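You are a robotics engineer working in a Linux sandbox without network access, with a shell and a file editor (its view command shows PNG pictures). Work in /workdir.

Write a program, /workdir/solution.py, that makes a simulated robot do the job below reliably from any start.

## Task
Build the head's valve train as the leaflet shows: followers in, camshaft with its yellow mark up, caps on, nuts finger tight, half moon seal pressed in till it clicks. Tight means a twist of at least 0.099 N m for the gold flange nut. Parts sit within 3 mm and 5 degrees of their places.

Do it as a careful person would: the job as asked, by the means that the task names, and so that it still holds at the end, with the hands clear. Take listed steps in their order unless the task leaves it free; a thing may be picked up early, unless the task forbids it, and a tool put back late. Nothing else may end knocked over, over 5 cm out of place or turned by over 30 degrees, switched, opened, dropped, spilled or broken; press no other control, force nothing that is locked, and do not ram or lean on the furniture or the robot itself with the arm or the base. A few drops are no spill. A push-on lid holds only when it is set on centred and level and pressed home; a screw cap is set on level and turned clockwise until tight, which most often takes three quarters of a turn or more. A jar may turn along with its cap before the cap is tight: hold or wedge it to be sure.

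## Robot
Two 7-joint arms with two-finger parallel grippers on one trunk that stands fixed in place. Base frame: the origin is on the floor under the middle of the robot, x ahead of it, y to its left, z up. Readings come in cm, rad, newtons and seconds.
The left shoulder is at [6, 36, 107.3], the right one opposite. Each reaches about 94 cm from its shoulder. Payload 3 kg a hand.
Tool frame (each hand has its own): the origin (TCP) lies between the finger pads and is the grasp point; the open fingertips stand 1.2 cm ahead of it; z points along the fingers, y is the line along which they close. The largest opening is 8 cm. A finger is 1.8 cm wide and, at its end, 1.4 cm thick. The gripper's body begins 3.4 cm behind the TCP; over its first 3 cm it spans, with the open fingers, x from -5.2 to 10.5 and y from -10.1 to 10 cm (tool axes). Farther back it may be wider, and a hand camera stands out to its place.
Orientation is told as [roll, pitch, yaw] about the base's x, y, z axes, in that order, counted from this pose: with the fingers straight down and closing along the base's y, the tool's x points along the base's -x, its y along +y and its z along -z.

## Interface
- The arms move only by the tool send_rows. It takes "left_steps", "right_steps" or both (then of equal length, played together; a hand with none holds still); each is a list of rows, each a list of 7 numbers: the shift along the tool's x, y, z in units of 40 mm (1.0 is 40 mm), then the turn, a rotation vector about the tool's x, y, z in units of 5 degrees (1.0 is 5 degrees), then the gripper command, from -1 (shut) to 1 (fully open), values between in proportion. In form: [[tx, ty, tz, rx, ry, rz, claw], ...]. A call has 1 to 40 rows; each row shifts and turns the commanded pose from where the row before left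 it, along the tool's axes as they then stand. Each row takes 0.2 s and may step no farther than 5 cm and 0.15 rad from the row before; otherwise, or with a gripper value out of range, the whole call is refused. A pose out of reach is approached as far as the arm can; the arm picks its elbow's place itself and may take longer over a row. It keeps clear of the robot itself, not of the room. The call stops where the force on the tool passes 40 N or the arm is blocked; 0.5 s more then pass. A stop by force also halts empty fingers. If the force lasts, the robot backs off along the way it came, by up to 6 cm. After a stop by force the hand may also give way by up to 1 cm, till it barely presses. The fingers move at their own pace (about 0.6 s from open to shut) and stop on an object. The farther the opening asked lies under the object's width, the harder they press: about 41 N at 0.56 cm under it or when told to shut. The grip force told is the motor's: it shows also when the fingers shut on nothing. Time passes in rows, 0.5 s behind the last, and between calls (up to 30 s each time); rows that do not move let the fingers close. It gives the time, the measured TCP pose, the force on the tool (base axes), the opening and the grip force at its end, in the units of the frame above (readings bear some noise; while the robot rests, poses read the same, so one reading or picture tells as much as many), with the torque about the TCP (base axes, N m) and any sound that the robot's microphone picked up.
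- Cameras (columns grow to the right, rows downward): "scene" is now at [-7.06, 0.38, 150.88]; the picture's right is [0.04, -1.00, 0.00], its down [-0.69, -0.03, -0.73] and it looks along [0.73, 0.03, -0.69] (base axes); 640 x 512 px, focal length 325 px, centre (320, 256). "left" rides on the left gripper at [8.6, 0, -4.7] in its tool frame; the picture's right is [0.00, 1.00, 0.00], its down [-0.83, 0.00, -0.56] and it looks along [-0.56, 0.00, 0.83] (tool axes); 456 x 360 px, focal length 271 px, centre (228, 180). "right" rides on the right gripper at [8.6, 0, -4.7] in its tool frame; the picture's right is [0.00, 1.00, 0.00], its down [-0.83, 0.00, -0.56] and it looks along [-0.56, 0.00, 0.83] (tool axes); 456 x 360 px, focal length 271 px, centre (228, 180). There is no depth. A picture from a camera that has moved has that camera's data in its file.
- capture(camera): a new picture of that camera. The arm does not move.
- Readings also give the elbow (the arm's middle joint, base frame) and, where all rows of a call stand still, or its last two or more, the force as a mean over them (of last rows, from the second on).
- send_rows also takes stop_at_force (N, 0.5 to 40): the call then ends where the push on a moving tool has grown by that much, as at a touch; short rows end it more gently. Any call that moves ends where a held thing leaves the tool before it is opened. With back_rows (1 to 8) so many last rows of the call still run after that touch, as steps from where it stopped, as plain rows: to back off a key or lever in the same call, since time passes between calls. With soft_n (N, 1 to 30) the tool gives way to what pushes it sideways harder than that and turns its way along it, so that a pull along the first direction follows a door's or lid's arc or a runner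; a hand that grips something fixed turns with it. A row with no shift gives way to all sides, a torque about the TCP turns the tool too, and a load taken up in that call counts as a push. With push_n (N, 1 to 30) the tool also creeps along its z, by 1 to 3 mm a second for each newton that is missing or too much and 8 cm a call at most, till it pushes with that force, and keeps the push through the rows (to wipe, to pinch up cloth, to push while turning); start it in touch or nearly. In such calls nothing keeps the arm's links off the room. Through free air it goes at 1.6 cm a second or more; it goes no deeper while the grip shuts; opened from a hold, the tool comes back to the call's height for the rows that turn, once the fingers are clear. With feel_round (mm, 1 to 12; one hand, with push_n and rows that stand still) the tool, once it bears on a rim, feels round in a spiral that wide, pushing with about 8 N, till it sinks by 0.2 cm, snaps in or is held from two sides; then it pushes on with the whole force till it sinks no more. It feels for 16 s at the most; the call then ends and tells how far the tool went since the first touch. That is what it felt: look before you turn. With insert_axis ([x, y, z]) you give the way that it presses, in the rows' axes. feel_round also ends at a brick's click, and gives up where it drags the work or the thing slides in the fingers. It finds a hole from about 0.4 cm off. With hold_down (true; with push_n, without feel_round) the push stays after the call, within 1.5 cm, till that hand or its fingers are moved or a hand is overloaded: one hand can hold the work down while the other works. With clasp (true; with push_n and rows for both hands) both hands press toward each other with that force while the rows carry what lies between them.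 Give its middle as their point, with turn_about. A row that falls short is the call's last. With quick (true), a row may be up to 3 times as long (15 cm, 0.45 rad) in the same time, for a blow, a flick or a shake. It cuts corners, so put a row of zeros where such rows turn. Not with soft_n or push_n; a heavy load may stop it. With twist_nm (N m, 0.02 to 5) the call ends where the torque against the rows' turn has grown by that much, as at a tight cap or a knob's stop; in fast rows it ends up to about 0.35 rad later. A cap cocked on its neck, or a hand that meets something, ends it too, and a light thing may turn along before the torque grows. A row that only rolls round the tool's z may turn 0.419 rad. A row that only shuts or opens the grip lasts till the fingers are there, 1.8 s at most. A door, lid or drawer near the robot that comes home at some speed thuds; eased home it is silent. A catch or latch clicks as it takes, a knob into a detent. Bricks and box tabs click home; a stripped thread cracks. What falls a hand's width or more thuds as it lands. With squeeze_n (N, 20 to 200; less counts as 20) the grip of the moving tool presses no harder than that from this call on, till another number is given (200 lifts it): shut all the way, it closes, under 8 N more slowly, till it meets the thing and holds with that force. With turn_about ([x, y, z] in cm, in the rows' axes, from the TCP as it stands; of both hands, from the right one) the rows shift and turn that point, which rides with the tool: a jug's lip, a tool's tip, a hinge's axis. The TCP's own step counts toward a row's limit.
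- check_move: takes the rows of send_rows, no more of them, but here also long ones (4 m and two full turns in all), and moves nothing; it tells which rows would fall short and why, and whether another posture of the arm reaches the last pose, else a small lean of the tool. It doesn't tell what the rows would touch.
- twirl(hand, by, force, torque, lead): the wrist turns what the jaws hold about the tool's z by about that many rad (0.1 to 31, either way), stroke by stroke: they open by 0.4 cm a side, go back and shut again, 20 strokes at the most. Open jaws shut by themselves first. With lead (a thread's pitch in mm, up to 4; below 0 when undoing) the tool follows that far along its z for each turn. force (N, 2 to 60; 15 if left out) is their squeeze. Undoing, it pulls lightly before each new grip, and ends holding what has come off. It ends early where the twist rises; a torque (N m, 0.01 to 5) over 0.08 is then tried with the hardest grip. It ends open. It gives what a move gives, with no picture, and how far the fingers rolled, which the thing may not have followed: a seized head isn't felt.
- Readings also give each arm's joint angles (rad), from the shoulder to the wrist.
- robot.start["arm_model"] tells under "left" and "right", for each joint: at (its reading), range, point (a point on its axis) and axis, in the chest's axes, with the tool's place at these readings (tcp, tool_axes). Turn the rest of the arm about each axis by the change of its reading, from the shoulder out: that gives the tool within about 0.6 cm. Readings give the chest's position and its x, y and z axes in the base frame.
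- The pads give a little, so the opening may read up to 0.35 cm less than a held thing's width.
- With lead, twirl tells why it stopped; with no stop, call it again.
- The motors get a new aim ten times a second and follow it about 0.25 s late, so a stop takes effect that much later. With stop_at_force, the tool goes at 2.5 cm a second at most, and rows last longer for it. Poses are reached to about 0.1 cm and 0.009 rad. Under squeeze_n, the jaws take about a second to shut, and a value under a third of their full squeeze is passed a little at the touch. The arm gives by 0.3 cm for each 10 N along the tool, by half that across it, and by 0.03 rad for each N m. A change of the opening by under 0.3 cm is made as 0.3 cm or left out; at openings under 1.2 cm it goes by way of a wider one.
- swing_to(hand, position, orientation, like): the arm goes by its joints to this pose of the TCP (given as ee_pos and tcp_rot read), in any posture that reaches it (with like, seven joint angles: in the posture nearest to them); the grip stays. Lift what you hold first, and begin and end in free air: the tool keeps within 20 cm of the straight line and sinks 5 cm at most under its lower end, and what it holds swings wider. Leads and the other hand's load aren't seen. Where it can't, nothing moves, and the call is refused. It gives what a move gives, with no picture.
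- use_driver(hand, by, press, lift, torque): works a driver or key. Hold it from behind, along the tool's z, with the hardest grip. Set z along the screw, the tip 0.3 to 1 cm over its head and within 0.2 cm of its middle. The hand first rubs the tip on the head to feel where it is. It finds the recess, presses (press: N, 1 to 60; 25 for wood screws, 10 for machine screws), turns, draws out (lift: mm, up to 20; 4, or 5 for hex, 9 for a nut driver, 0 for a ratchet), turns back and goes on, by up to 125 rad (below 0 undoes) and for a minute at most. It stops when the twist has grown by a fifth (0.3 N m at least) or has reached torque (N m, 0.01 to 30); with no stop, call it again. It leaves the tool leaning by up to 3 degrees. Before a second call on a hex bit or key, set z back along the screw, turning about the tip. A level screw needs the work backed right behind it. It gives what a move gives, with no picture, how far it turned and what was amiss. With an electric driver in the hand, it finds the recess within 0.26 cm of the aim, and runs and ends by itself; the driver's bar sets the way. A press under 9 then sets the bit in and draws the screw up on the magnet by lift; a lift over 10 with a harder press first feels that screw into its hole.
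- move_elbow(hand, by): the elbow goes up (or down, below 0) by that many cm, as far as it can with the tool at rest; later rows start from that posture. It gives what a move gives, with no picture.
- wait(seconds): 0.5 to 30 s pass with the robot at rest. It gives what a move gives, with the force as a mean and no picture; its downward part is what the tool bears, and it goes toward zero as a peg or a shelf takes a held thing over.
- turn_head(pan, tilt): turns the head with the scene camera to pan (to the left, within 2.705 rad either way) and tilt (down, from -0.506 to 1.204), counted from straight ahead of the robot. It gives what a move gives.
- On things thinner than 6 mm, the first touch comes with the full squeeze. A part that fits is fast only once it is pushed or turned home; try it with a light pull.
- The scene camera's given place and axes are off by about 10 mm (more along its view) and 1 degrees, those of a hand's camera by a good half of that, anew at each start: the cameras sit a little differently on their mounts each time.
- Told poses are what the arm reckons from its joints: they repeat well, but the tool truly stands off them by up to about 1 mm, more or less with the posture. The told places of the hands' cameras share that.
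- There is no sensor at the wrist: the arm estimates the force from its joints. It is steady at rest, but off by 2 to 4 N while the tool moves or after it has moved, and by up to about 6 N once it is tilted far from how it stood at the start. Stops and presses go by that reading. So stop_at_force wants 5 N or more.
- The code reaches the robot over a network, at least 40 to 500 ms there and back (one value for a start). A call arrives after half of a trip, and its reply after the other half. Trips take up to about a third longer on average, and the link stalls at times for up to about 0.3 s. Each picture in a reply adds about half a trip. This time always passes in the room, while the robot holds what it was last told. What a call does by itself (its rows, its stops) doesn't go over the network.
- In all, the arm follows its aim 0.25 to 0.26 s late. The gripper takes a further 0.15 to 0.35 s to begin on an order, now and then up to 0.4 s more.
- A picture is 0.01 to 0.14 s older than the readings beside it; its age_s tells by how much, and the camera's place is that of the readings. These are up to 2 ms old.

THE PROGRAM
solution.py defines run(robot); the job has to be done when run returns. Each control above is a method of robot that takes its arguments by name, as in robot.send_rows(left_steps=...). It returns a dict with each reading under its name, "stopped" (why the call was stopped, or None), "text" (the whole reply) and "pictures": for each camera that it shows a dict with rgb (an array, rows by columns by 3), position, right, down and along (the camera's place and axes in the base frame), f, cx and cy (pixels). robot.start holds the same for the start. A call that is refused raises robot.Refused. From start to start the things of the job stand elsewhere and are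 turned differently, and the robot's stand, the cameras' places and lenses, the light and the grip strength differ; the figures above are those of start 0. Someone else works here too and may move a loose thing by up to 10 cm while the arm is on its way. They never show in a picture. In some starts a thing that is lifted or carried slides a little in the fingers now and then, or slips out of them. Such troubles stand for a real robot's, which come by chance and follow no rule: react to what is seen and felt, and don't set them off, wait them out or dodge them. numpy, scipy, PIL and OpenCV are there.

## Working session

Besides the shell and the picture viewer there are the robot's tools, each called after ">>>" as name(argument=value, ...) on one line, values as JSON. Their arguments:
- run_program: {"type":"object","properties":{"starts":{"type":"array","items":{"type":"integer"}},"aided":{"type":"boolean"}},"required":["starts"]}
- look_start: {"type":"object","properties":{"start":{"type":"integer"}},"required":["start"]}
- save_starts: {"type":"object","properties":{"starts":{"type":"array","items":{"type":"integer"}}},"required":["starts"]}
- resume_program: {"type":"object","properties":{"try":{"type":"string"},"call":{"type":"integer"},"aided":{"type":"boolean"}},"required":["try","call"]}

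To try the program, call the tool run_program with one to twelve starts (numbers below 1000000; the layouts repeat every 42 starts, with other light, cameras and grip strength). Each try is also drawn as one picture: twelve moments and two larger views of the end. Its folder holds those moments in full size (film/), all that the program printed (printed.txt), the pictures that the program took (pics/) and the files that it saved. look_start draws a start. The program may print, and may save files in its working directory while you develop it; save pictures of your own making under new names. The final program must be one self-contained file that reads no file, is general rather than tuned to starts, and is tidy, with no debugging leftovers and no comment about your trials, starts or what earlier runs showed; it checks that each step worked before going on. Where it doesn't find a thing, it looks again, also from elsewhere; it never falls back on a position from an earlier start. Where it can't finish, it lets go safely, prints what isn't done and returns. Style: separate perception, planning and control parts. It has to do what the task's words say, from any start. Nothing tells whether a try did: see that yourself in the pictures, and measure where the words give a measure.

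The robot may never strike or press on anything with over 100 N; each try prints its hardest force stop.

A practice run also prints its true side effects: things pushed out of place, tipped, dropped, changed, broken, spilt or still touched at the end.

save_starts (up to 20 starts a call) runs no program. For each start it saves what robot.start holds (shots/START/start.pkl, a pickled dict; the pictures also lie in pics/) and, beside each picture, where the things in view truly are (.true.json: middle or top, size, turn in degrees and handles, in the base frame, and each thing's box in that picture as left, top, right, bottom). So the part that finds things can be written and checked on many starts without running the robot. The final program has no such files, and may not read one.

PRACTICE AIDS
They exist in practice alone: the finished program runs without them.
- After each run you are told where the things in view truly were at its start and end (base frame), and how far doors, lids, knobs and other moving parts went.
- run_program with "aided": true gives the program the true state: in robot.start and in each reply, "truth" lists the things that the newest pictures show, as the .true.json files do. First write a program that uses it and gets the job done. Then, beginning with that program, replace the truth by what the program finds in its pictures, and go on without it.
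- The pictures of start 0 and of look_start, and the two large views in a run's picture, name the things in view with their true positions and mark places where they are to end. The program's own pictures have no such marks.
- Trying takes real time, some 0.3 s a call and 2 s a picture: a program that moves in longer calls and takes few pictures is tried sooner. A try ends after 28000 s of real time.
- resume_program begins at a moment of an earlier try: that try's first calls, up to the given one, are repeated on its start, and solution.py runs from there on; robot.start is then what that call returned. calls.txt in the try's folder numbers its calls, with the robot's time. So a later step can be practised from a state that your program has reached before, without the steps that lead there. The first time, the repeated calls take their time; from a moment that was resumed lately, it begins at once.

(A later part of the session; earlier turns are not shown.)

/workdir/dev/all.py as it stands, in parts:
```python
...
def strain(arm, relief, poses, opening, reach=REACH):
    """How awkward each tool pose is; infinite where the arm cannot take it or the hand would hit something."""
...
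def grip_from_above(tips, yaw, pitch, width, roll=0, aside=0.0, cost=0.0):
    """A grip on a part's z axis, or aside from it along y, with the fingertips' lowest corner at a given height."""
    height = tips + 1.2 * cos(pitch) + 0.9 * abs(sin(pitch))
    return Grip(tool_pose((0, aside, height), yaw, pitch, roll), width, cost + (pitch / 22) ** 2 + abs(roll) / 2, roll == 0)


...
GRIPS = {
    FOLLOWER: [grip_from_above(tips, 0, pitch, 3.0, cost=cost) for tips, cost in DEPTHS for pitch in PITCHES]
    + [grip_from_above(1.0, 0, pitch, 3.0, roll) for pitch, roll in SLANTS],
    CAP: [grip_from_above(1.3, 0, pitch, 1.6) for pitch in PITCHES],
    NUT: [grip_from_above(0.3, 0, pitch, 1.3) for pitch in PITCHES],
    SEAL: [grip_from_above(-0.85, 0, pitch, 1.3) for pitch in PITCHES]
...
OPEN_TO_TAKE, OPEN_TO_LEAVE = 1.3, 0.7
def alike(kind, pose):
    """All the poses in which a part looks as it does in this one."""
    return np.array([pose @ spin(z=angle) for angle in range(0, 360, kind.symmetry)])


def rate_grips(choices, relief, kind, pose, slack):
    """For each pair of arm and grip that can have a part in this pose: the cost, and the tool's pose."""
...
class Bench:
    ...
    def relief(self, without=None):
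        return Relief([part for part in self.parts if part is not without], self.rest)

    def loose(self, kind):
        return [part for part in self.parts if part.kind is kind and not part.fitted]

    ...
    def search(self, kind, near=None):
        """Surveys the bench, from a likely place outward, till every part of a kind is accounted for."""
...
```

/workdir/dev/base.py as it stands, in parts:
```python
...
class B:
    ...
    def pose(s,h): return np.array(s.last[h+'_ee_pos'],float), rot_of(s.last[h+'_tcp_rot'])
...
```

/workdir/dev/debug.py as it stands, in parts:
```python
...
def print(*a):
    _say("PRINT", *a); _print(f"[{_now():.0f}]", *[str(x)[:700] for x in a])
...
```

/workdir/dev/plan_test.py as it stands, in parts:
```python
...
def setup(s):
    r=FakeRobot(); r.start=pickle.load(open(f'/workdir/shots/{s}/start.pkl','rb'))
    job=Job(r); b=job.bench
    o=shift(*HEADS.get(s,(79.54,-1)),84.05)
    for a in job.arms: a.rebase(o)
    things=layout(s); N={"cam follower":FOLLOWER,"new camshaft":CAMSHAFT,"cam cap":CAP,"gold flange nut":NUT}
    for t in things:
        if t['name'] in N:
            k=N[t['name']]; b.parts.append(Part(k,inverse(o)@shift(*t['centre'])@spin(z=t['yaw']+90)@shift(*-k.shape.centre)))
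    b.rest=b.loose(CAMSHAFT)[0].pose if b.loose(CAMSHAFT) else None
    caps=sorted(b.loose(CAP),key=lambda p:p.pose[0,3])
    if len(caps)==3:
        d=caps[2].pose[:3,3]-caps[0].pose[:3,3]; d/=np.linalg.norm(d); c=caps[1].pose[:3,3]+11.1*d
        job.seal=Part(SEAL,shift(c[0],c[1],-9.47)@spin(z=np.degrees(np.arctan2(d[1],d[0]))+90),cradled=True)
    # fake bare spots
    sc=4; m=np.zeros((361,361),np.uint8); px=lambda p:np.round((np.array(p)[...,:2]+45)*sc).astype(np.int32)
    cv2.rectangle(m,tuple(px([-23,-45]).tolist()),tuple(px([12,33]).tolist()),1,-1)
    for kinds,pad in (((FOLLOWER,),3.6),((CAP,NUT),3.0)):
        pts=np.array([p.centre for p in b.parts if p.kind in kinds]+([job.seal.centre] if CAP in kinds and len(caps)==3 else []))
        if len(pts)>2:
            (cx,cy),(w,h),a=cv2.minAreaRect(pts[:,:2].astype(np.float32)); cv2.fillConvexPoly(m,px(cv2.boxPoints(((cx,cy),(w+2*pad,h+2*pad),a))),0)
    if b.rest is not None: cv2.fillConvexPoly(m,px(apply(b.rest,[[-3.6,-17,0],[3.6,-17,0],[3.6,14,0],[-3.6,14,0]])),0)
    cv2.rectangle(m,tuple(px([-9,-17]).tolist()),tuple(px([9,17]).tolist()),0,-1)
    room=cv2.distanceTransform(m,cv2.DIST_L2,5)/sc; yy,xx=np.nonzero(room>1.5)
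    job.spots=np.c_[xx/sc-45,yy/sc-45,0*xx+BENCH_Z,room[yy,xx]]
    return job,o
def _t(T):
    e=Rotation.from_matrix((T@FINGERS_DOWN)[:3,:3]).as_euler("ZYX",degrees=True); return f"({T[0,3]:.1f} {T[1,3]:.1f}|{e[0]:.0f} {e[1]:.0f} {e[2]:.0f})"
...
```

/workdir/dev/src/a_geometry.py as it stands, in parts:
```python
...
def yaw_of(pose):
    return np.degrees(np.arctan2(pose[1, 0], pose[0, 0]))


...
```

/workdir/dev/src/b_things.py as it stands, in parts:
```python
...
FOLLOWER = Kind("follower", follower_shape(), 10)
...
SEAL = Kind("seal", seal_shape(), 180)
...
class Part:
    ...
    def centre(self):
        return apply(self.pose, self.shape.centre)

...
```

```bash
cd /workdir; n=$(grep -n "fit seal" runs/029_start3/log.txt | head -1 | cut -d: -f1); sed -n "$((n-2)),$((n+40))p" runs/029_start3/log.txt | cut -c1-240
```

```text
[ 2057.8]      #695 right 4 {} (2.39 -9.66 6.73 | -36.8 -10.2 0.3) gap 2.27 F [1.6, 0.7, 0.7] T [-0.16, 0.04, -0.12] |  
[ 2057.8]  SNAP 16 call 695
[ 2057.8]  > fit seal (0.00 15.20 0.00 | 0.0 0.0 0.0)
[ 2057.8]    > search seal
[ 2057.8]      > survey seal 5 -26
[ 2064.0]        look 101 right (-0.79 -15.93 9.17 | 120.1 41.7 0.3) true nut head [ 2.4  -9.61  2.53] tool [-7.31 -5.94  2.35] yaw -160.0 tilt 0 q 
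[ 2064.0]        likeness seal(7.27 -24.75 -10.27 | 178.0 0.0 0.0) [view101] 0.29
[ 2064.0]        likeness seal(11.14 -40.10 -10.69 | 169.4 0.0 0.0) [view101] 0.13
[ 2064.0]    < plan [seal(7.27 -24.75 -10.27 | 178.0 0.0 0.0), Leg[right take(7.27 -24.75 -9.76 | -2.0 -12.0 18.0) leave(-17.91 -19.96 -9.09 | 60.0 -12.0 18.0) last=False w=1.3 cost=13.02]] cpu 5.7
[ 2064.0]    > measure seal(7.27 -24.75 -10.27 | 178.0 0.0 0.0) Leg[right take(7.27 -24.75 -9.76 | -2.0 -12.0 18.0) leave(-17.91 -19.96 -9.09 | 60.0 -12.0 18.0) last=False w=1.3 cost=13.02]
[ 2075.8]      look 102 right (3.62 -18.49 4.21 | 119.9 32.1 -0.2) true cap head [ 0.   -9.6   1.03] tool [-9.74 -1.29 -2.35] yaw -90.0 tilt 0 q 
[ 2083.1]      look 103 right (7.27 -24.76 -6.27 | -1.7 -12.0 18.0) true seal head [  7.08 -24.41 -10.37] tool [ 1.05 -0.9   3.88] yaw -90.0 tilt 0 q 
[ 2083.1]      likeness seal(7.07 -24.37 -9.48 | -179.2 0.0 0.0) [view102, view103] 0.40
[ 2083.1]      likeness seal(7.07 -24.38 -9.47 | -179.2 0.0 0.0) [view102, view103] 0.40
[ 2083.1]      likeness seal(7.04 -24.39 -9.46 | -179.2 1.0 -1.6) [view102, view103] 0.40
[ 2083.1]      likeness seal(7.07 -24.37 -9.48 | -179.2 0.0 0.0) [view102, view103] 0.40
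[ 2083.1]      likeness seal(7.07 -24.37 -9.48 | -179.2 0.0 0.0) [view102] 0.38
[ 2083.1]      likeness seal(7.07 -24.37 -9.48 | -179.2 0.0 0.0) [view103] 0.42
[ 2083.1]    PRINT no way to bring a seal to its place
[ 2083.1]    PRINT no way to bring a seal to its place
[ 2083.1]    PRINT no way to bring a seal to its place
[ 2083.1]    PRINT no way to bring a seal to its place
[ 2083.1]    PRINT no way to bring a seal to its place
[ 2083.1]    PRINT no way to bring a seal to its place
[ 2083.1]    PRINT no way to bring a seal to its place
[ 2083.1]    PRINT no way to bring a seal to its place
[ 2083.1]    PRINT no way to bring a seal to its place
[ 2083.1]    PRINT no way to bring a seal to its place
[ 2083.1]    PRINT no way to bring a seal to its place
[ 2083.1]    PRINT no way to bring a seal to its place
[ 2083.1]  PRINT stopped: gave up on a seal
[ 2106.9]  PRINT not done: 1 x seal
[ 2106.9]  END cpu 113.222321496
```

View /workdir/runs/029_start16/film.png

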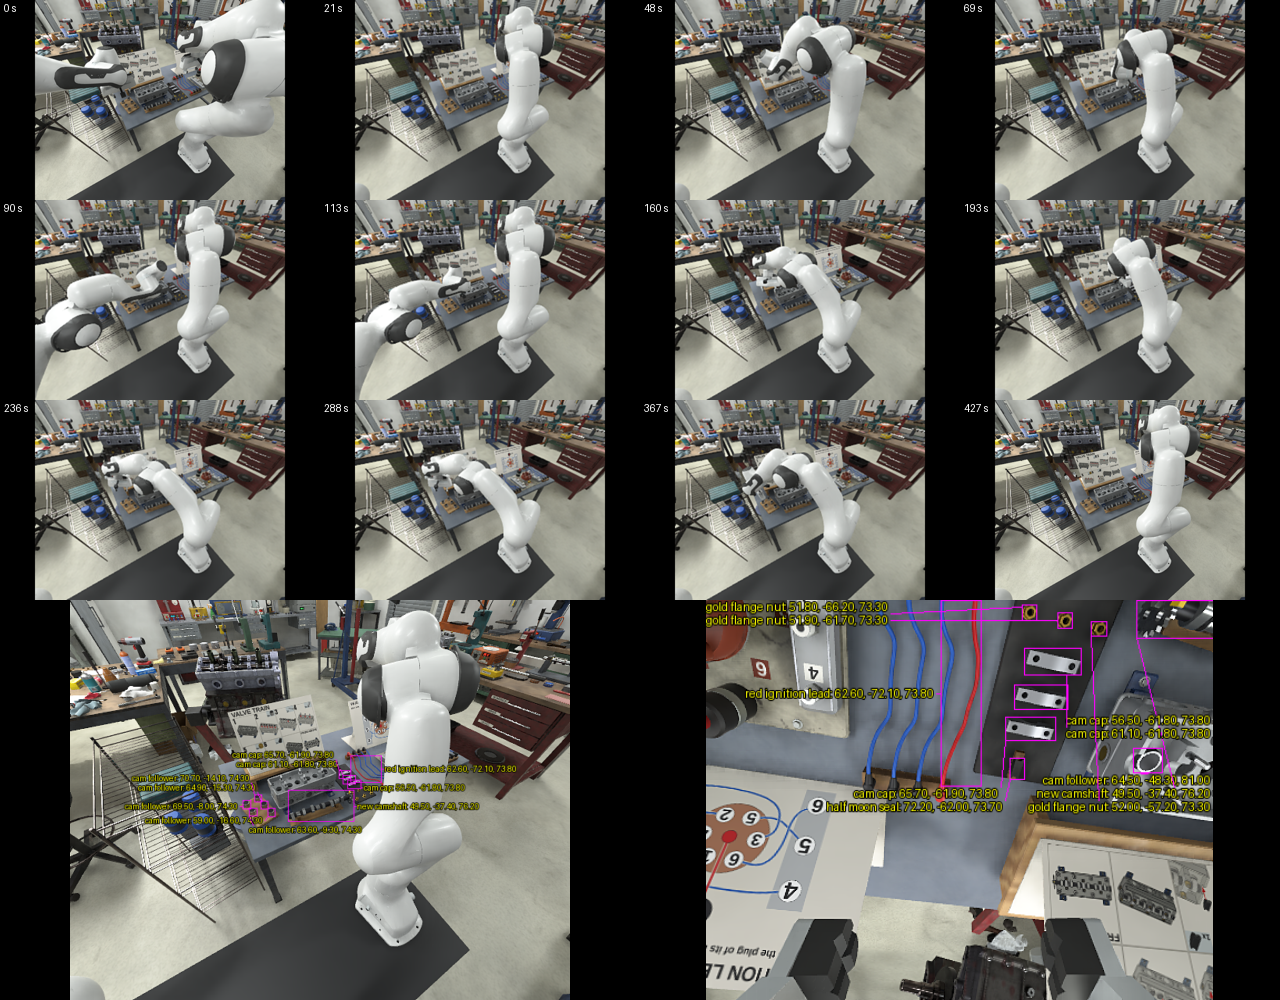

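```bash
cd /workdir; cat dev/slides.py | head -40; grep -h "left the fingers\|not in the fingers" runs/02[5-9]*/printed.txt | wc -l; for d in runs/028* runs/029*; do echo $d $(grep -c "> grasp" $d/log.txt) $(grep -n "left the tool" $d/log.txt | cut -c1-110 | tr '\n' ' '); done
```

```text
import re,glob,sys,numpy as np
np.set_printoptions(precision=2,suppress=True)
tot={}
for f in sorted(sum([glob.glob(f'/workdir/runs/{r}*/log.txt') for r in sys.argv[1:]],[])):
    L=open(f).read().split('\n'); out=[]; n=0
    def tru(l):
        m=re.search(r'true (\w+) head \[(.*?)\] tool \[(.*?)\] yaw (\S+) tilt (\S+)',l)
        return m and (m[1],np.array(m[3].split(),float),float(m[5]))
    for i,l in enumerate(L):
        if '< grasp' in l and 'look' in L[i+1]:
            a=tru(L[i+1]); t0=float(l[1:8]); kind=a[0] if a else '?'; n+=1; tot.setdefault(kind,[0,0,0])[0]+=1
            for k in range(i+2,min(i+9,len(L))):
                if 'held thing left' in L[k]: out.append(f"OUT {kind} t+{float(L[k][1:8])-t0:.1f} z{a[1][2] if a else 0:.2f} x{a[1][0] if a else 0:.2f}"); tot[kind][1]+=1; break
                if ' look ' in L[k]:
                    b=tru(L[k])
                    if a and b and a[0]==b[0] and (np.linalg.norm(a[1]-b[1])>0.22): out.append(f"slide {kind} {b[1]-a[1]} tilt{b[2]:.0f}"); tot[kind][2]+=1
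                    break
    print(f.split('/')[-2],n,'; '.join(out))
print(tot)
17
runs/028_start1 22
runs/028_start14 23
runs/028_start16 7
runs/028_start20 14 126:[ 215.3] #83 right 24 {} (-7.65 20.82 1.88 | 77.1 7.8 -0.1) gap 0.03 F [-0.3, 0.5, -2.3] | row 5 (ri 184:[ 303.1] #118 left 30 {} (-1.37 26.71 4.52 | -122.9 14.6 0.0) gap 0.0 F [-0.4, -1.5, -0.7] | row 6 ( 262:[ 433.2] #171 left 41 {} (-7.39 26.96 -5.67 | 49.6 -10.9 0.1) gap 0.0 F [-0.6, -0.9, -0.6] | row 40 317:[ 532.5] #207 left 29 {} (-7.47 26.88 -5.93 | -69.9 24.0 8.8) gap 0.0 F [-0.9, -1.8, 0.1] | row 29 ( 342:[ 566.8] #221 right 23 {} (-6.94 25.68 7.52 | 77.7 -5.1 0.1) gap 0.0 F [-0.4, -1.9, -1.7] | row 10 (
runs/028_start21 19
runs/028_start26 9
runs/028_start3 9 96:[ 142.9] #59 right 26 {} (-11.27 13.98 7.74 | 32.2 -15.2 0.1) gap 0.0 F [1.0, 3.2, 2.9] | row 11 (rig
runs/028_start5 22
runs/028_start6 14 314:[ 562.9] #219 left 19 {} (1.21 14.87 6.28 | -82.2 -18.9 0.2) gap 1.33 F [1.7, 1.3, 0.6] | row 11 (le
runs/028_start7 20
runs/029_start1 21
runs/029_start14 23
runs/029_start16 1
runs/029_start20 10 127:[ 230.1] #89 right 28 {} (-7.57 20.75 2.62 | 167.4 8.1 0.2) gap 0.0 F [1.1, 0.2, -0.3] | row 6 (righ 287:[ 544.9] #202 left 37 {} (4.66 26.35 0.62 | -132.9 18.0 12.1) gap 0.0 F [-0.9, -1.2, -0.1] | row 4 (
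runs/029_start26 21 612:[ 1359.2] #487 left 24 {} (-4.45 2.51 6.32 | -44.7 -9.0 -0.5) gap 0.0 F [0.2, 0.6, 0.2] | row 16 (lef
runs/029_start28 22
runs/029_start3 21 126:[ 217.4] #85 left 12 {} (-20.00 16.68 -7.02 | -59.9 5.0 0.4) gap 1.92 F [-0.6, 1.1, -0.3] | row 9 (l 274:[ 460.7] #180 left 27 {} (-7.77 19.96 7.78 | -25.4 -8.0 0.0) gap 0.0 F [0.0, 0.7, -1.3] | row 10 (le
runs/029_start5 21
runs/029_start6 22
```

```bash
cd /workdir; n=$(grep -n "fit seal" runs/029_start28/log.txt | head -1 | cut -d: -f1); sed -n "$((n)),$((n+62))p" runs/029_start28/log.txt | cut -c1-230 | grep -v "likeness.*view[0-9]*, view"
```

```text
[ 1806.0]  > fit seal (0.00 15.20 0.00 | 0.0 0.0 0.0)
[ 1806.0]    > search seal
[ 1806.0]      > survey seal 5 -26
[ 1812.7]        look 99 right (-0.78 -15.87 9.14 | 120.5 41.9 0.1) true nut head [ 2.36 -9.6   2.44] tool [-7.31 -5.89  2.43] yaw -150.0 tilt 0 q 
[ 1812.7]        likeness seal(8.01 -26.06 -9.22 | 2.1 0.0 0.0) [view99] 0.26
[ 1812.7]        likeness seal(-3.87 -15.35 -9.07 | -5.3 0.0 0.0) [view99] 0.22
[ 1812.7]        likeness seal(12.07 -40.50 -10.70 | 164.9 0.0 0.0) [view99] 0.15
[ 1812.7]        likeness seal(-2.47 -14.76 -9.14 | 176.5 0.0 0.0) [view99] 0.22
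[ 1812.7]    < plan [seal(8.01 -26.06 -9.22 | 2.1 0.0 0.0), Leg[right take(8.01 -26.06 -8.71 | 2.1 -12.0 9.0) leave(-18.75 23.75 -9.87 | 90.0 -12.0 9.0) last=False w=1.3 cost=7.32]] cpu 1.9
[ 1812.7]    > measure seal(8.01 -26.06 -9.22 | 2.1 0.0 0.0) Leg[right take(8.01 -26.06 -8.71 | 2.1 -12.0 9.0) leave(-18.75 23.75 -9.87 | 90.0 -12.0 9.0) last=False w=1.3 cost=7.32]
[ 1820.4]      look 100 right (4.41 -19.79 5.26 | 120.2 32.0 0.1) true cap head [-0.04 -9.6   0.94] tool [-11.65  -1.29  -2.18] yaw -89.0 tilt 0 q 
[ 1826.5]      look 101 right (7.98 -26.07 -5.20 | 2.0 -12.1 8.9) true seal head [  8.   -26.08 -10.46] tool [ 1.08 -0.81  5.08] yaw -89.0 tilt 0 q 
[ 1826.5]      likeness seal(8.02 -26.18 -9.44 | -178.1 0.0 0.0) [view100] 0.39
[ 1826.5]      likeness seal(8.02 -26.18 -9.44 | -178.1 0.0 0.0) [view101] 0.44
[ 1826.5]    < plan [seal(8.02 -26.18 -9.44 | -178.1 0.0 0.0), Leg[right take(8.02 -26.18 -8.93 | 1.9 -12.0 9.0) leave(-18.75 23.75 -9.87 | 90.0 -12.0 9.0) last=False w=1.3 cost=7.44]] cpu 2.3
[ 1826.5]    > grasp 
[ 1835.8]      #667 right 5 {'stop_at_force': 9} (8.01 -26.17 -8.97 | 2.0 -12.1 8.9) gap 2.6 F [-0.2, -0.5, 1.0] |  
[ 1837.6]      #668 right 3 {'squeeze_n': 25} (8.09 -26.23 -8.95 | 2.0 -11.7 9.0) gap 1.2 F [-0.1, -0.9, 0.7] |  
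[ 1837.6]    < grasp (0.16 -0.08 0.47 | -178.1 -11.9 170.8) cpu 0.1
[ 1837.6]    look 102 right (8.09 -26.23 -8.95 | 2.0 -11.7 9.0) true seal head [  8.   -25.98 -10.36] tool [0.36 0.04 1.39] yaw -87.0 tilt 6 q 
[ 1837.6]    < seen [(0.09 -0.01 0.54 | -178.0 -18.0 170.6), 0.181] cpu 0.0
[ 1839.4]    > set_down hold(0.16 -0.08 0.47 | -178.1 -11.9 170.8) (-18.75 23.75 -10.38 | 90.0 0.0 0.0)
[ 1847.7]      look 103 right (-18.58 23.86 -7.59 | 89.8 -12.0 9.0) true seal head [-18.82  23.95  -8.96] tool [0.2  0.03 1.38] yaw 1.0 tilt 6 q 
[ 1847.7]      < seen [(0.16 0.03 0.26 | -178.1 -8.6 170.9), 0.216] cpu 0.0
[ 1847.7]      < seen [(0.16 0.04 0.27 | -178.1 -8.9 170.9), 0.220] cpu 0.0
[ 1852.0]      #674 right 15 {'stop_at_force': 6} (-18.66 24.01 -9.86 | 91.2 -3.2 8.9) gap 1.18 F [-0.4, -1.3, 1.3] | row 10 (right hand): TOUCH; the commanded pose now lies on the row's line, as far along as the tool got 
[ 1855.0]    < plan [seal(-18.65 23.78 -10.08 | 89.8 -0.2 0.1), Leg[left take(-18.50 23.77 -9.30 | 179.9 -11.1 -0.2) leave(0.00 15.35 1.38 | -90.0 -11.0 0.0) last=True w=3.35 cost=0.63]] cpu 0.1
[ 1855.0]    > measure seal(-18.65 23.78 -10.08 | 89.8 -0.2 0.1) Leg[left take(-18.50 23.77 -9.30 | 179.9 -11.1 -0.2) leave(0.00 15.35 1.38 | -90.0 -11.0 0.0) last=True w=3.35 cost=0.63]
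[ 1871.3]      look 104 left (-22.28 17.48 -5.72 | -119.8 41.9 0.1) true seal head [-18.83  23.84 -11.26] tool [ 1.69 -0.19  8.95] yaw 1.0 tilt 0 q 
[ 1874.9]      look 105 left (-18.46 23.76 -5.73 | 179.9 -10.8 -0.2) true seal head [-18.83  23.84 -11.26] tool [ 0.68 -0.06  5.5 ] yaw 1.0 tilt 0 q 
[ 1874.9]      likeness seal(-18.89 23.73 -10.36 | 91.3 -0.2 0.1) [view104] 0.37
[ 1874.9]      likeness seal(-18.89 23.73 -10.36 | 91.3 -0.2 0.1) [view105] 0.54
[ 1874.9]    < plan [seal(-18.89 23.73 -10.36 | 91.3 -0.2 0.1), Leg[left take(-18.74 23.73 -9.58 | -178.6 -11.1 -0.2) leave(0.00 15.35 1.38 | -90.0 -11.0 0.0) last=True w=3.35 cost=0.63]] cpu 0.1
[ 1874.9]    > grasp 
[ 1880.1]      #684 left 5 {'stop_at_force': 9} (-18.75 23.77 -9.55 | -178.7 -11.2 -0.3) gap 4.68 F [-1.5, 1.1, 1.4] |  
[ 1882.8]      #685 left 3 {'squeeze_n': 25} (-18.75 23.77 -9.55 | -178.7 -11.2 -0.3) gap 3.19 F [-1.6, 1.0, 1.5] |  
[ 1882.8]    < grasp (0.01 0.00 0.83 | -90.0 0.0 169.0) cpu 0.0
[ 1882.8]    look 106 left (-18.75 23.77 -9.55 | -178.7 -11.2 -0.3) true seal head [-18.83  23.84 -11.26] tool [ 0.26 -0.06  1.69] yaw 1.0 tilt 0 q 
[ 1882.8]    < seen [(-0.01 -0.02 0.79 | -90.0 0.0 168.0), 0.440] cpu 0.0
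[ 1884.6]    > insert hold(0.01 0.00 0.83 | -90.0 0.0 169.0) (0.00 15.20 0.60 | 180.0 0.0 0.0)
[ 1890.7]      look 107 left (-0.01 15.40 2.73 | -90.1 -10.9 0.1) true seal head [ 0.07 15.32  1.04] tool [0.24 0.08 1.67] yaw 90.0 tilt 1 q 
[ 1890.7]      < seen [(0.01 0.01 0.77 | -90.0 0.0 169.2), 0.340] cpu 0.0
[ 1890.7]      < seen [(-0.23 0.00 1.23 | -90.0 -0.0 146.6), 0.346] cpu 0.0
[ 1895.1]      #691 left 9 {'stop_at_force': 6} (0.06 16.12 1.41 | -90.2 -32.7 0.6) gap 3.3 F [-2.6, 0.1, 0.7] | row 9 (left hand): TOUCH; the commanded pose now lies on the row's line, as far along as the tool got 
[ 1897.9]    > press_home seal(0.00 15.20 0.15 | 180.0 0.0 0.0)
[ 1900.9]      #694 left 3 {'squeeze_n': 20} (0.02 16.09 5.86 | -90.2 -32.7 0.6) gap 0.0 F [0.8, -0.3, -0.9] |  
[ 1906.0]      > press (-0.00 15.90 1.20 | 180.0 0.0 180.0) [1.500, -4.500] 30 0.100
[ 1918.6]        #698 left 62 {'stop_at_force': 30} (0.09 15.95 0.13 | -0.0 -0.1 -0.6) gap 0.0 F [-5.4, 4.8, 5.6] | row 11 (left hand): the force on the tool passed its limit at 42 N (the readings are from after the stop); the com
[ 1920.0]      < press -1.067 cpu 0.0
[ 1920.0]    PRINT the seal is not in its notch
[ 1920.0]    > search seal [ 0.11 15.82]
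[ 1920.0]      > survey seal 0.108 15.824
[ 1934.4]        look 108 right (-9.02 21.16 5.34 | 150.3 42.0 0.1)  q [ 0.2  1.1  0.9  1.2 -1.6  1.3 -1.3]
[ 1934.4]        likeness seal(9.15 10.64 -10.38 | -0.9 0.0 0.0) [view108] 0.23
[ 1934.4]        likeness seal(-4.01 10.55 -10.72 | -0.7 0.0 0.0) [view108] 0.18
```

```bash
cd /workdir; python dev/slides.py 025 026 027 028 029 | cut -c1-700
```

```text
025_start0 6 
025_start14 7 
025_start16 0 
025_start5 10 OUT ? t+4.1 z0.00 x0.00; OUT ? t+1.8 z0.00 x0.00
026_start0 19 
026_start14 8 
026_start16 16 slide follower [ 0.19 -0.12  0.06] tilt1; slide follower [-0.25 -0.03 -0.03] tilt0; slide camshaft [ 0.01 -0.06  0.41] tilt6; slide cap [0.14 0.17 0.12] tilt0
026_start5 18 OUT follower t+4.3 z1.66 x0.34
027_start0 20 
027_start14 9 
027_start3 21 slide camshaft [ 0.1  -0.04  0.39] tilt6
028_start1 22 
028_start14 22 
028_start16 7 slide follower [-0.22  0.2   0.  ] tilt0; slide camshaft [0.16 0.02 0.69] tilt9
028_start20 14 OUT follower t+3.5 z1.83 x-0.27; OUT follower t+3.9 z1.81 x-0.52; OUT follower t+10.9 z1.85 x0.25; OUT follower t+8.8 z1.50 x-0.62; OUT follower t+4.8 z1.76 x0.18
028_start21 19 slide follower [ 0.18 -0.12 -0.05] tilt0
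028_start26 9 slide follower [0.17 0.01 0.35] tilt1
028_start3 9 OUT follower t+4.7 z1.90 x0.49
028_start5 22 slide nut [-0.14 -0.1   0.2 ] tilt1
028_start6 14 OUT follower t+5.0 z1.93 x0.52; slide camshaft [-0.02 -0.05 -0.35] tilt16
028_start7 20 
029_start1 21 
029_start14 23 
029_start16 1 
029_start20 10 OUT follower t+3.9 z1.08 x-0.00; slide follower [-0.21 -0.07  1.24] tilt1; OUT follower t+3.4 z1.26 x-0.43; slide follower [0.17 0.02 0.2 ] tilt11
029_start26 21 slide nut [-0.1   0.01  0.23] tilt0; OUT nut t+6.2 z1.18 x0.20
029_start28 22 slide nut [0.14 0.14 0.1 ] tilt1
029_start3 19 OUT follower t+4.0 z0.98 x-0.19; OUT follower t+4.6 z1.74 x0.25; slide cap [0.09 0.04 0.25] tilt1; slide cap [0.1  0.   0.27] tilt1
029_start5 21 slide follower [ 0.09 -0.06  0.34] tilt0; slide cap [0.02 0.03 0.28] tilt0
029_start6 22 
{'?': [26, 2, 0], 'follower': [218, 12, 8], 'camshaft': [36, 0, 4], 'cap': [69, 0, 4], 'nut': [88, 1, 3], 'seal': [15, 0, 0]}
```

```bash
cd /workdir; grep -h "true seal head" runs/02[4-9]*/log.txt -H | awk '{print}' | sed -E 's/.*runs\/([^/]*)\/.*true seal head (\[[^]]*\]).*yaw (\S+) tilt (\S+).*/\1 \2 \3/' | awk '!s[$1]++'; cat > /tmp/t.py <<'E'
exec(open('/workdir/dev/plan_test.py').read().split("if __name__")[0])
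for s in range(42):
    try:
        job,o=setup(s); print(s,job.seal.pose[:2,3].round(1),round(yaw_of(job.seal.pose)%180),'|',np.round([p.centre[:2] for p in job.bench.loose(FOLLOWER)]).max(0),end=' ;; ')
    except Exception as e: print(s,'err',e,end=' ;; ')
E
python /tmp/t.py
```

```text
028_start14 [-17.59  -3.22 -10.49] -148.0
028_start5 [  8.22 -27.14 -10.34] -94.0
028_start7 [  5.02 -26.34 -10.41] -91.0
029_start1 [  6.04 -25.77 -10.38] -87.0
029_start14 [  7.82 -25.85 -10.35] -90.0
029_start28 [  8.   -26.08 -10.46] -89.0
029_start3 [  7.08 -24.41 -10.37] -90.0
029_start5 [  8.15 -27.14 -10.37] -94.0
029_start6 [  8.52 -25.17 -10.39] -88.0
0 [  6.7 -27.2] 88 | [-2. 28.] ;; 1 [  5.9 -25.8] 94 | [-5. 29.] ;; 2 [  8.4 -26.8] 92 | [ 2. 29.] ;; 3 [  7.1 -24.3] 91 | [-2. 27.] ;; 4 [  6.4 -24.3] 93 | [-1. 29.] ;; 5 [  8.  -27.2] 86 | [-3. 29.] ;; 6 [  8.4 -25.1] 92 | [ 4. 27.] ;; 7 [  5.1 -26.3] 89 | [-3. 28.] ;; 8 [  8.8 -24.2] 94 | [ 0. 27.] ;; 9 [  7.9 -25.5] 91 | [ 0. 29.] ;; 10 [  7.8 -27.1] 90 | [ 4. 29.] ;; 11 [ 10.4 -25.5] 93 | [-0. 27.] ;; 12 [ 10.7 -25.1] 95 | [-5. 28.] ;; 13 [  8. -26.] 86 | [-3. 28.] ;; 14 [  7.7 -25.9] 89 | [ 4. 28.] ;; 15 [  6.3 -27.6] 86 | [-6. 26.] ;; 16 [  7.7 -25.9] 89 | [ 6. 28.] ;; 17 [  5.5 -25.9] 93 | [ 4. 29.] ;; 18 [  5.9 -26.4] 86 | [-4. 28.] ;; 19 [  5.7 -25.1] 95 | [-1. 26.] ;; 20 [  9.3 -24.9] 88 | [ 5. 27.] ;; 21 [ 10.3 -24.7] 92 | [-5. 28.] ;; 22 [  7.6 -26.9] 89 | [-4. 27.] ;; 23 [  8.8 -24.5] 94 | [-3. 28.] ;; 24 [  5.5 -27.8] 90 | [ 0. 28.] ;; 25 [  6.3 -24.6] 91 | [ 0. 29.] ;; 26 [  9. -23.] 90 | [-1. 27.] ;; 27 [  7.6 -27. ] 84 | [-5. 27.] ;; 28 [  8.  -26.2] 91 | [ 1. 27.] ;; 29 [  8.1 -27.2] 87 | [-5. 29.] ;; 30 [  5.1 -24.3] 90 | [ 0. 29.] ;; 31 [  8.5 -27. ] 91 | [-3. 28.] ;; 32 [  8.6 -27.4] 89 | [-5. 28.] ;; 33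 [  8.2 -26.5] 91 | [-2. 28.] ;; 34 [  6.9 -26.4] 91 | [-6. 29.] ;; 35 [  8.3 -26.3] 91 | [-7. 27.] ;; 36 [  8.  -26.6] 89 | [-3. 26.] ;; 37 [  6.2 -25.9] 89 | [-3. 29.] ;; 38 [  8.  -26.5] 85 | [-5. 26.] ;; 39 [  6.  -25.7] 89 | [-6. 28.] ;; 40 [  7.7 -26.6] 87 | [-1. 27.] ;; 41 [  5.8 -26.4] 88 | [ 2. 28.] ;; 
```

```bash
cd /workdir; cp -r dev/src dev/src_029; cat > /tmp/t.py <<'E'
exec(open('/workdir/dev/plan_test.py').read().split("if __name__")[0])
import collections
for s,xy in [(3,(7.07,-24.37)),(26,None),(21,None),(12,None),(8,None),(11,None),(20,None)]:
    job,o=setup(s); b=job.bench
    if xy: job.seal.pose[:2,3]=xy
    b.parts=[]; seal=job.seal; b.parts.append(seal); rel=b.relief(seal)
    extra=[grip_from_above(tips,90,p,3.35,r) for p in (0,-8,8,-15,15,-23,23) for r in range(-24,25,3) for tips in (-0.45,)]
    for name,G in (('old',GRIPS[SEAL]),('ends',extra)):
        takes=rate_grips(itertools.product(job.arms,G),rel,SEAL,seal.pose,OPEN_TO_TAKE)
        print(s,seal.pose[:2,3].round(1),name,len(takes),[(a.side[0],_t(v[1]),round(v[0],1)) for (a,g),v in sorted(takes.items(),key=lambda i:i[1][0])[:4]])
E
python /tmp/t.py
```

```text
3 [  7.1 -24.4] old 21 [('r', '(7.1 -24.4|91 -18 -6)', np.float64(3.7)), ('r', '(7.1 -24.4|-89 18 6)', np.float64(3.9)), ('r', '(7.1 -24.4|91 -24 -9)', np.float64(4.0)), ('r', '(7.1 -24.4|-89 24 9)', np.float64(4.1))]
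3 [  7.1 -24.4] ends 9 [('r', '(7.1 -24.4|1 -15 21)', np.float64(7.3)), ('r', '(7.1 -24.4|1 -8 21)', np.float64(7.7)), ('r', '(7.1 -24.4|-179 15 -21)', np.float64(7.9)), ('r', '(7.1 -24.4|-179 8 -21)', np.float64(8.1))]
26 [  9. -23.] old 4 [('r', '(9.0 -23.0|90 -24 -15)', np.float64(6.5)), ('r', '(9.0 -23.0|-90 24 15)', np.float64(6.9)), ('r', '(9.0 -23.0|90 -24 -18)', np.float64(7.1)), ('r', '(9.0 -23.0|90 -24 -21)', np.float64(8.2))]
26 [  9. -23.] ends 0 []
21 [ 10.3 -24.7] old 8 [('r', '(10.3 -24.7|92 -18 -18)', np.float64(6.7)), ('r', '(10.3 -24.7|92 -12 -18)', np.float64(7.2)), ('r', '(10.3 -24.7|92 -18 -21)', np.float64(7.3)), ('r', '(10.3 -24.7|-88 18 18)', np.float64(7.5))]
21 [ 10.3 -24.7] ends 6 [('r', '(10.3 -24.7|2 -23 15)', np.float64(6.1)), ('r', '(10.3 -24.7|-178 23 -15)', np.float64(6.7)), ('r', '(10.3 -24.7|2 -23 18)', np.float64(7.1)), ('r', '(10.3 -24.7|-178 23 -18)', np.float64(7.8))]
12 [ 10.7 -25.1] old 4 [('r', '(10.7 -25.1|95 -18 -21)', np.float64(7.6)), ('r', '(10.7 -25.1|95 -12 -21)', np.float64(8.1)), ('r', '(10.7 -25.1|-85 12 21)', np.float64(8.3)), ('r', '(10.7 -25.1|-85 18 21)', np.float64(8.4))]
12 [ 10.7 -25.1] ends 10 [('r', '(10.7 -25.1|-175 23 -6)', np.float64(3.8)), ('r', '(10.7 -25.1|5 -23 6)', np.float64(3.8)), ('r', '(10.7 -25.1|5 -23 9)', np.float64(4.6)), ('r', '(10.7 -25.1|-175 23 -9)', np.float64(4.8))]
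8 [  8.8 -24.2] old 10 [('r', '(8.8 -24.2|94 -18 -15)', np.float64(6.3)), ('r', '(8.8 -24.2|94 -24 -18)', np.float64(6.5)), ('r', '(8.8 -24.2|-86 18 15)', np.float64(6.5)), ('r', '(8.8 -24.2|94 -24 -15)', np.float64(6.7))]
8 [  8.8 -24.2] ends 9 [('r', '(8.8 -24.2|4 -23 18)', np.float64(6.9)), ('r', '(8.8 -24.2|4 -15 18)', np.float64(7.0)), ('r', '(8.8 -24.2|-176 15 -18)', np.float64(7.6)), ('r', '(8.8 -24.2|4 -23 21)', np.float64(7.8))]
11 [ 10.4 -25.5] old 6 [('r', '(10.4 -25.5|93 -12 -21)', np.float64(7.1)), ('r', '(10.4 -25.5|93 -18 -21)', np.float64(7.5)), ('r', '(10.4 -25.5|-87 18 21)', np.float64(7.6)), ('r', '(10.4 -25.5|93 -24 -21)', np.float64(7.9))]
11 [ 10.4 -25.5] ends 9 [('r', '(10.4 -25.5|3 -23 6)', np.float64(3.5)), ('r', '(10.4 -25.5|-177 23 -6)', np.float64(3.6)), ('r', '(10.4 -25.5|3 -23 9)', np.float64(4.3)), ('r', '(10.4 -25.5|-177 23 -9)', np.float64(4.7))]
20 [  9.3 -24.9] old 10 [('r', '(9.3 -24.9|88 -12 -18)', np.float64(6.3)), ('r', '(9.3 -24.9|88 -18 -18)', np.float64(6.6)), ('r', '(9.3 -24.9|88 -6 -18)', np.float64(6.8)), ('r', '(9.3 -24.9|88 -12 -21)', np.float64(6.9))]
20 [  9.3 -24.9] ends 3 [('r', '(9.3 -24.9|-2 -23 18)', np.float64(7.0)), ('r', '(9.3 -24.9|-2 -23 21)', np.float64(8.1)), ('r', '(9.3 -24.9|-2 -23 24)', np.float64(9.2))]
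```

```bash
cd /workdir; sed -i 's/spin(z=np.degrees(np.arctan2(d\[1\],d\[0\]))+90),cradled/spin(z=np.degrees(np.arctan2(d[1],d[0]))),cradled/' dev/plan_test.py; cat > /tmp/t.py <<'E'
exec(open('/workdir/dev/plan_test.py').read().split("if __name__")[0])
for s in range(42):
    job,o=setup(s); b=job.bench
    b.parts=[]; seal=job.seal; b.parts.append(seal); rel=b.relief(seal); arm=job.arms[1]
    out=[]
    for name,yaws,w,tips in (('roll',(0,),1.3,-0.85),('both',range(-30,31,5),1.3,-0.85),('ends',range(60,121,10),3.35,-0.55)):
        C=np.array(list(itertools.product(yaws,range(-36,37,4),range(-30,31,3))))
        G=np.array([grip_from_above(tips,y,p,w,r).pose for y,p,r in C])
        cost=np.minimum(*[strain(arm,rel,P@G,w+OPEN_TO_TAKE) for P in alike(SEAL,seal.pose)])
        mis=np.degrees(np.arccos(np.abs(G[:,1 if w<2 else 0,1])))
        ok=np.isfinite(cost)
        if ok.any():
            k=np.argmin(np.where(ok,mis+cost*2,1e9)); out.append(f"{name} {mis[k]:.0f} {C[k]} c{cost[k]:.1f}")
        else: out.append(name+' --')
    print(s,seal.pose[:2,3].round(1),' | '.join(out),flush=True)
E
python /tmp/t.py
```

```text
0 [  6.7 -27.2] roll nan [  0 -24   0] c2.2 | both nan [  0 -24   0] c2.2 | ends 6 [ 90 -16  -6] c0.4
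1 [  5.9 -25.8] roll 6 [  0 -12   6] c0.8 | both 6 [  0 -12   6] c0.8 | ends 3 [ 90 -16  -3] c0.8
2 [  8.4 -26.8] roll nan [  0 -24   0] c1.9 | both nan [  0 -24   0] c1.9 | ends 12 [ 90  -8 -12] c0.8
3 [  7.1 -24.3] roll 21 [  0 -16  21] c1.9 | both 20 [-15   4 -15] c2.0 | ends 6 [ 90 -16  -6] c1.6
4 [  6.4 -24.3] roll 21 [  0 -12  21] c1.9 | both 20 [ -5 -16  21] c1.9 | ends 6 [90 28  6] c1.0
5 [  8.  -27.2] roll nan [  0 -24   0] c1.9 | both nan [  0 -24   0] c1.9 | ends 9 [ 90 -12  -9] c0.7
6 [  8.4 -25.1] roll 12 [  0 -20  12] c1.3 | both 11 [  5 -16   9] c1.2 | ends 12 [ 90 -16 -12] c1.1
7 [  5.1 -26.3] roll nan [  0 -24   0] c2.1 | both nan [  0 -24   0] c2.1 | ends 3 [ 90 -16  -3] c0.7
8 [  8.8 -24.2] roll 18 [  0 -24  18] c2.1 | both 18 [  0 -24  18] c2.1 | ends 15 [90 28 15] c1.5
9 [  7.9 -25.5] roll 9 [  0 -16   9] c1.0 | both 9 [  5 -16   6] c0.8 | ends 9 [ 90 -16  -9] c0.9
10 [  7.8 -27.1] roll nan [  0 -24   0] c1.2 | both nan [  0 -24   0] c1.2 | ends 9 [90 -8 -9] c0.7
11 [ 10.4 -25.5] roll 6 [ 0 24 -6] c1.5 | both 5 [  5 -20   0] c1.5 | ends 18 [ 90  -8 -18] c2.2
12 [ 10.7 -25.1] roll 6 [ 0 24 -6] c1.6 | both 6 [ 0 24 -6] c1.6 | ends 21 [ 90 -16 -21] c1.8
13 [  8. -26.] roll 3 [ 0 16 -3] c0.8 | both 3 [ 0 16 -3] c0.8 | ends 9 [ 90 -16  -9] c0.8
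14 [  7.7 -25.9] roll 3 [  0 -16   3] c0.8 | both 3 [  0 -16   3] c0.8 | ends 9 [90 -8 -9] c0.6
15 [  6.3 -27.6] roll nan [  0 -24   0] c1.5 | both nan [  0 -24   0] c1.5 | ends 3 [ 90 -16  -3] c0.6
16 [  7.7 -25.9] roll 3 [ 0 -4  3] c0.8 | both 3 [ 0 -4  3] c0.8 | ends nan [ 90 -24   0] c0.4
17 [  5.5 -25.9] roll 3 [  0 -12   3] c0.8 | both 3 [  0 -12   3] c0.8 | ends 3 [ 90 -16  -3] c0.6
18 [  5.9 -26.4] roll nan [  0 -16   0] c0.8 | both nan [  0 -16   0] c0.8 | ends 3 [ 90 -16  -3] c0.5
19 [  5.7 -25.1] roll 12 [  0 -12  12] c1.2 | both 12 [ -5 -16  12] c1.2 | ends 3 [ 90 -16  -3] c1.5
20 [  9.3 -24.9] roll 18 [  0 -24  18] c2.0 | both 14 [ -5 -20  15] c1.9 | ends 18 [ 90 -12 -18] c1.4
21 [ 10.3 -24.7] roll 15 [  0 -24  15] c1.9 | both 14 [ -5 -20  15] c2.0 | ends 18 [ 90 -20 -18] c1.7
22 [  7.6 -26.9] roll nan [  0 -24   0] c2.0 | both nan [  0 -24   0] c2.0 | ends 9 [90 -8 -9] c0.6
23 [  8.8 -24.5] roll 18 [  0 -20  18] c1.8 | both 18 [  5 -24  15] c1.7 | ends 15 [ 90 -24 -15] c1.3
24 [  5.5 -27.8] roll nan [  0 -24   0] c1.7 | both nan [  0 -24   0] c1.7 | ends 3 [ 90 -12  -3] c0.4
25 [  6.3 -24.6] roll 18 [  0 -12  18] c1.6 | both 18 [  0 -12  18] c1.6 | ends 6 [90 24  6] c0.7
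26 [  9. -23.] roll -- | both 22 [-20 -12  15] c1.9 | ends 23 [ 70 -24  -6] c1.2
27 [  7.6 -27. ] roll nan [  0 -24   0] c2.0 | both nan [  0 -24   0] c2.0 | ends 6 [ 90 -16  -6] c0.8
28 [  8.  -26.2] roll nan [  0 -24   0] c2.1 | both nan [  0 -24   0] c2.1 | ends 9 [90 -8 -9] c0.8
29 [  8.1 -27.2] roll nan [  0 -24   0] c1.9 | both nan [  0 -24   0] c1.9 | ends 9 [ 90 -12  -9] c0.8
30 [  5.1 -24.3] roll 21 [ 0 -8 21] c1.8 | both 21 [ 0 -8 21] c1.8 | ends nan [ 90 -24   0] c1.9
31 [  8.5 -27. ] roll nan [  0 -24   0] c1.1 | both nan [  0 -24   0] c1.1 | ends 12 [ 90  -4 -12] c0.9
32 [  8.6 -27.4] roll nan [  0 -24   0] c1.1 | both nan [  0 -24   0] c1.1 | ends 12 [ 90  -8 -12] c0.9
33 [  8.2 -26.5] roll nan [  0 -24   0] c1.9 | both nan [  0 -24   0] c1.9 | ends 12 [ 90  -8 -12] c0.7
34 [  6.9 -26.4] roll nan [  0 -24   0] c2.2 | both nan [  0 -24   0] c2.2 | ends 6 [ 90 -16  -6] c0.6
35 [  8.3 -26.3] roll nan [  0 -24   0] c1.9 | both nan [  0 -24   0] c1.9 | ends 12 [ 90  -8 -12] c0.8
36 [  8.  -26.6] roll nan [  0 -24   0] c1.9 | both nan [  0 -24   0] c1.9 | ends 9 [90 -8 -9] c0.8
37 [  6.2 -25.9] roll 3 [ 0 16 -3] c0.8 | both 3 [ 0 16 -3] c0.8 | ends 3 [ 90 -16  -3] c0.7
38 [  8.  -26.5] roll nan [  0 -16   0] c0.8 | both nan [  0 -16   0] c0.8 | ends 9 [ 90 -16  -9] c0.7
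39 [  6.  -25.7] roll 6 [ 0 -8  6] c0.8 | both 6 [ 0 -8  6] c0.8 | ends 3 [ 90 -16  -3] c0.6
40 [  7.7 -26.6] roll nan [  0 -24   0] c2.1 | both nan [  0 -24   0] c2.1 | ends 9 [90 -4 -9] c0.6
41 [  5.8 -26.4] roll nan [  0 -24   0] c2.5 | both nan [  0 -24   0] c2.5 | ends 3 [90 -4 -3] c0.5/tmp/t.py:10: RuntimeWarning: invalid value encountered in arccos
  mis=np.degrees(np.arccos(np.abs(G[:,1 if w<2 else 0,1])))
```

```bash
cd /workdir; python - <<'E'
import re,glob
for f in sorted(glob.glob('runs/02[6-9]*/log.txt')):
    L=open(f).read().split('\n')
    for i,l in enumerate(L):
        if '> grasp' in l:
            m=re.search(r'plan \[(\w+).*take\(([^)]*)\) leave\(([^)]*)\)',L[i-1])
            if m and abs(float(m[2].split()[-1]))>2 and m[1]!='camshaft':
                t=[re.search(r'tool (\[.*?\]) yaw \S+ tilt (\S+)',x) for x in L[i:i+9] if ' look ' in x]
                g=[re.search(r'gap (\S+)',x)[1] for x in L[i:i+4] if 'squeeze' in x]
                print(f.split('/')[1],m[1],m[2].split('|')[1],g,[(x[1],x[2]) for x in t if x])
E
```

```text
027_start0 seal  -1.0 -12.0 3.0 ['1.2'] []
028_start14 follower  -85.7 -24.0 9.0 ['2.98'] [('[ 0.61 -0.08  1.43]', '1'), ('[ 0.62 -0.09  1.4 ]', '1')]
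028_start14 seal  0.7 -12.0 12.0 ['1.22'] []
028_start20 follower  -132.9 24.0 9.0 ['2.97'] [('[-0.62 -0.1   1.5 ]', '2')]
028_start20 follower  -82.9 -18.0 21.0 ['3.04'] [('[ 0.45 -0.1   1.65]', '3'), ('[ 0.56 -0.13  1.76]', '10')]
028_start7 seal  -1.0 -12.0 12.0 ['1.2'] [('[ 0.21 -0.02  1.32]', '17'), ('[ 0.23 -0.    1.39]', '17')]
029_start1 seal  3.2 -6.0 15.0 ['1.19'] [('[ 0.09 -0.03  1.48]', '10'), ('[0.1  0.04 1.37]', '10')]
029_start14 follower  -82.9 -24.0 9.0 ['2.99'] [('[ 0.48 -0.06  1.26]', '1'), ('[ 0.44 -0.06  1.25]', '2')]
029_start14 seal  -0.2 -12.0 12.0 ['1.27'] [('[ 0.24 -0.06  1.41]', '2'), ('[ 0.32 -0.11  1.46]', '2')]
029_start20 follower  -132.9 18.0 12.0 ['3.0'] [('[-0.43 -0.09  1.26]', '3')]
029_start20 follower  -82.9 -24.0 18.0 ['3.1'] [('[ 0.53 -0.08  1.33]', '3'), ('[ 0.7  -0.06  1.53]', '11')]
029_start28 seal  1.9 -12.0 9.0 ['1.2'] [('[0.36 0.04 1.39]', '6'), ('[0.2  0.03 1.38]', '6')]
029_start5 follower  -82.9 0.5 4.7 ['2.96'] [('[ 0.26 -0.03  0.97]', '15'), ('[ 0.13 -0.02  0.99]', '3')]
029_start6 seal  2.8 -18.0 15.0 ['1.2'] [('[0.43 0.03 1.31]', '15'), ('[0.46 0.   1.34]', '16')]
```

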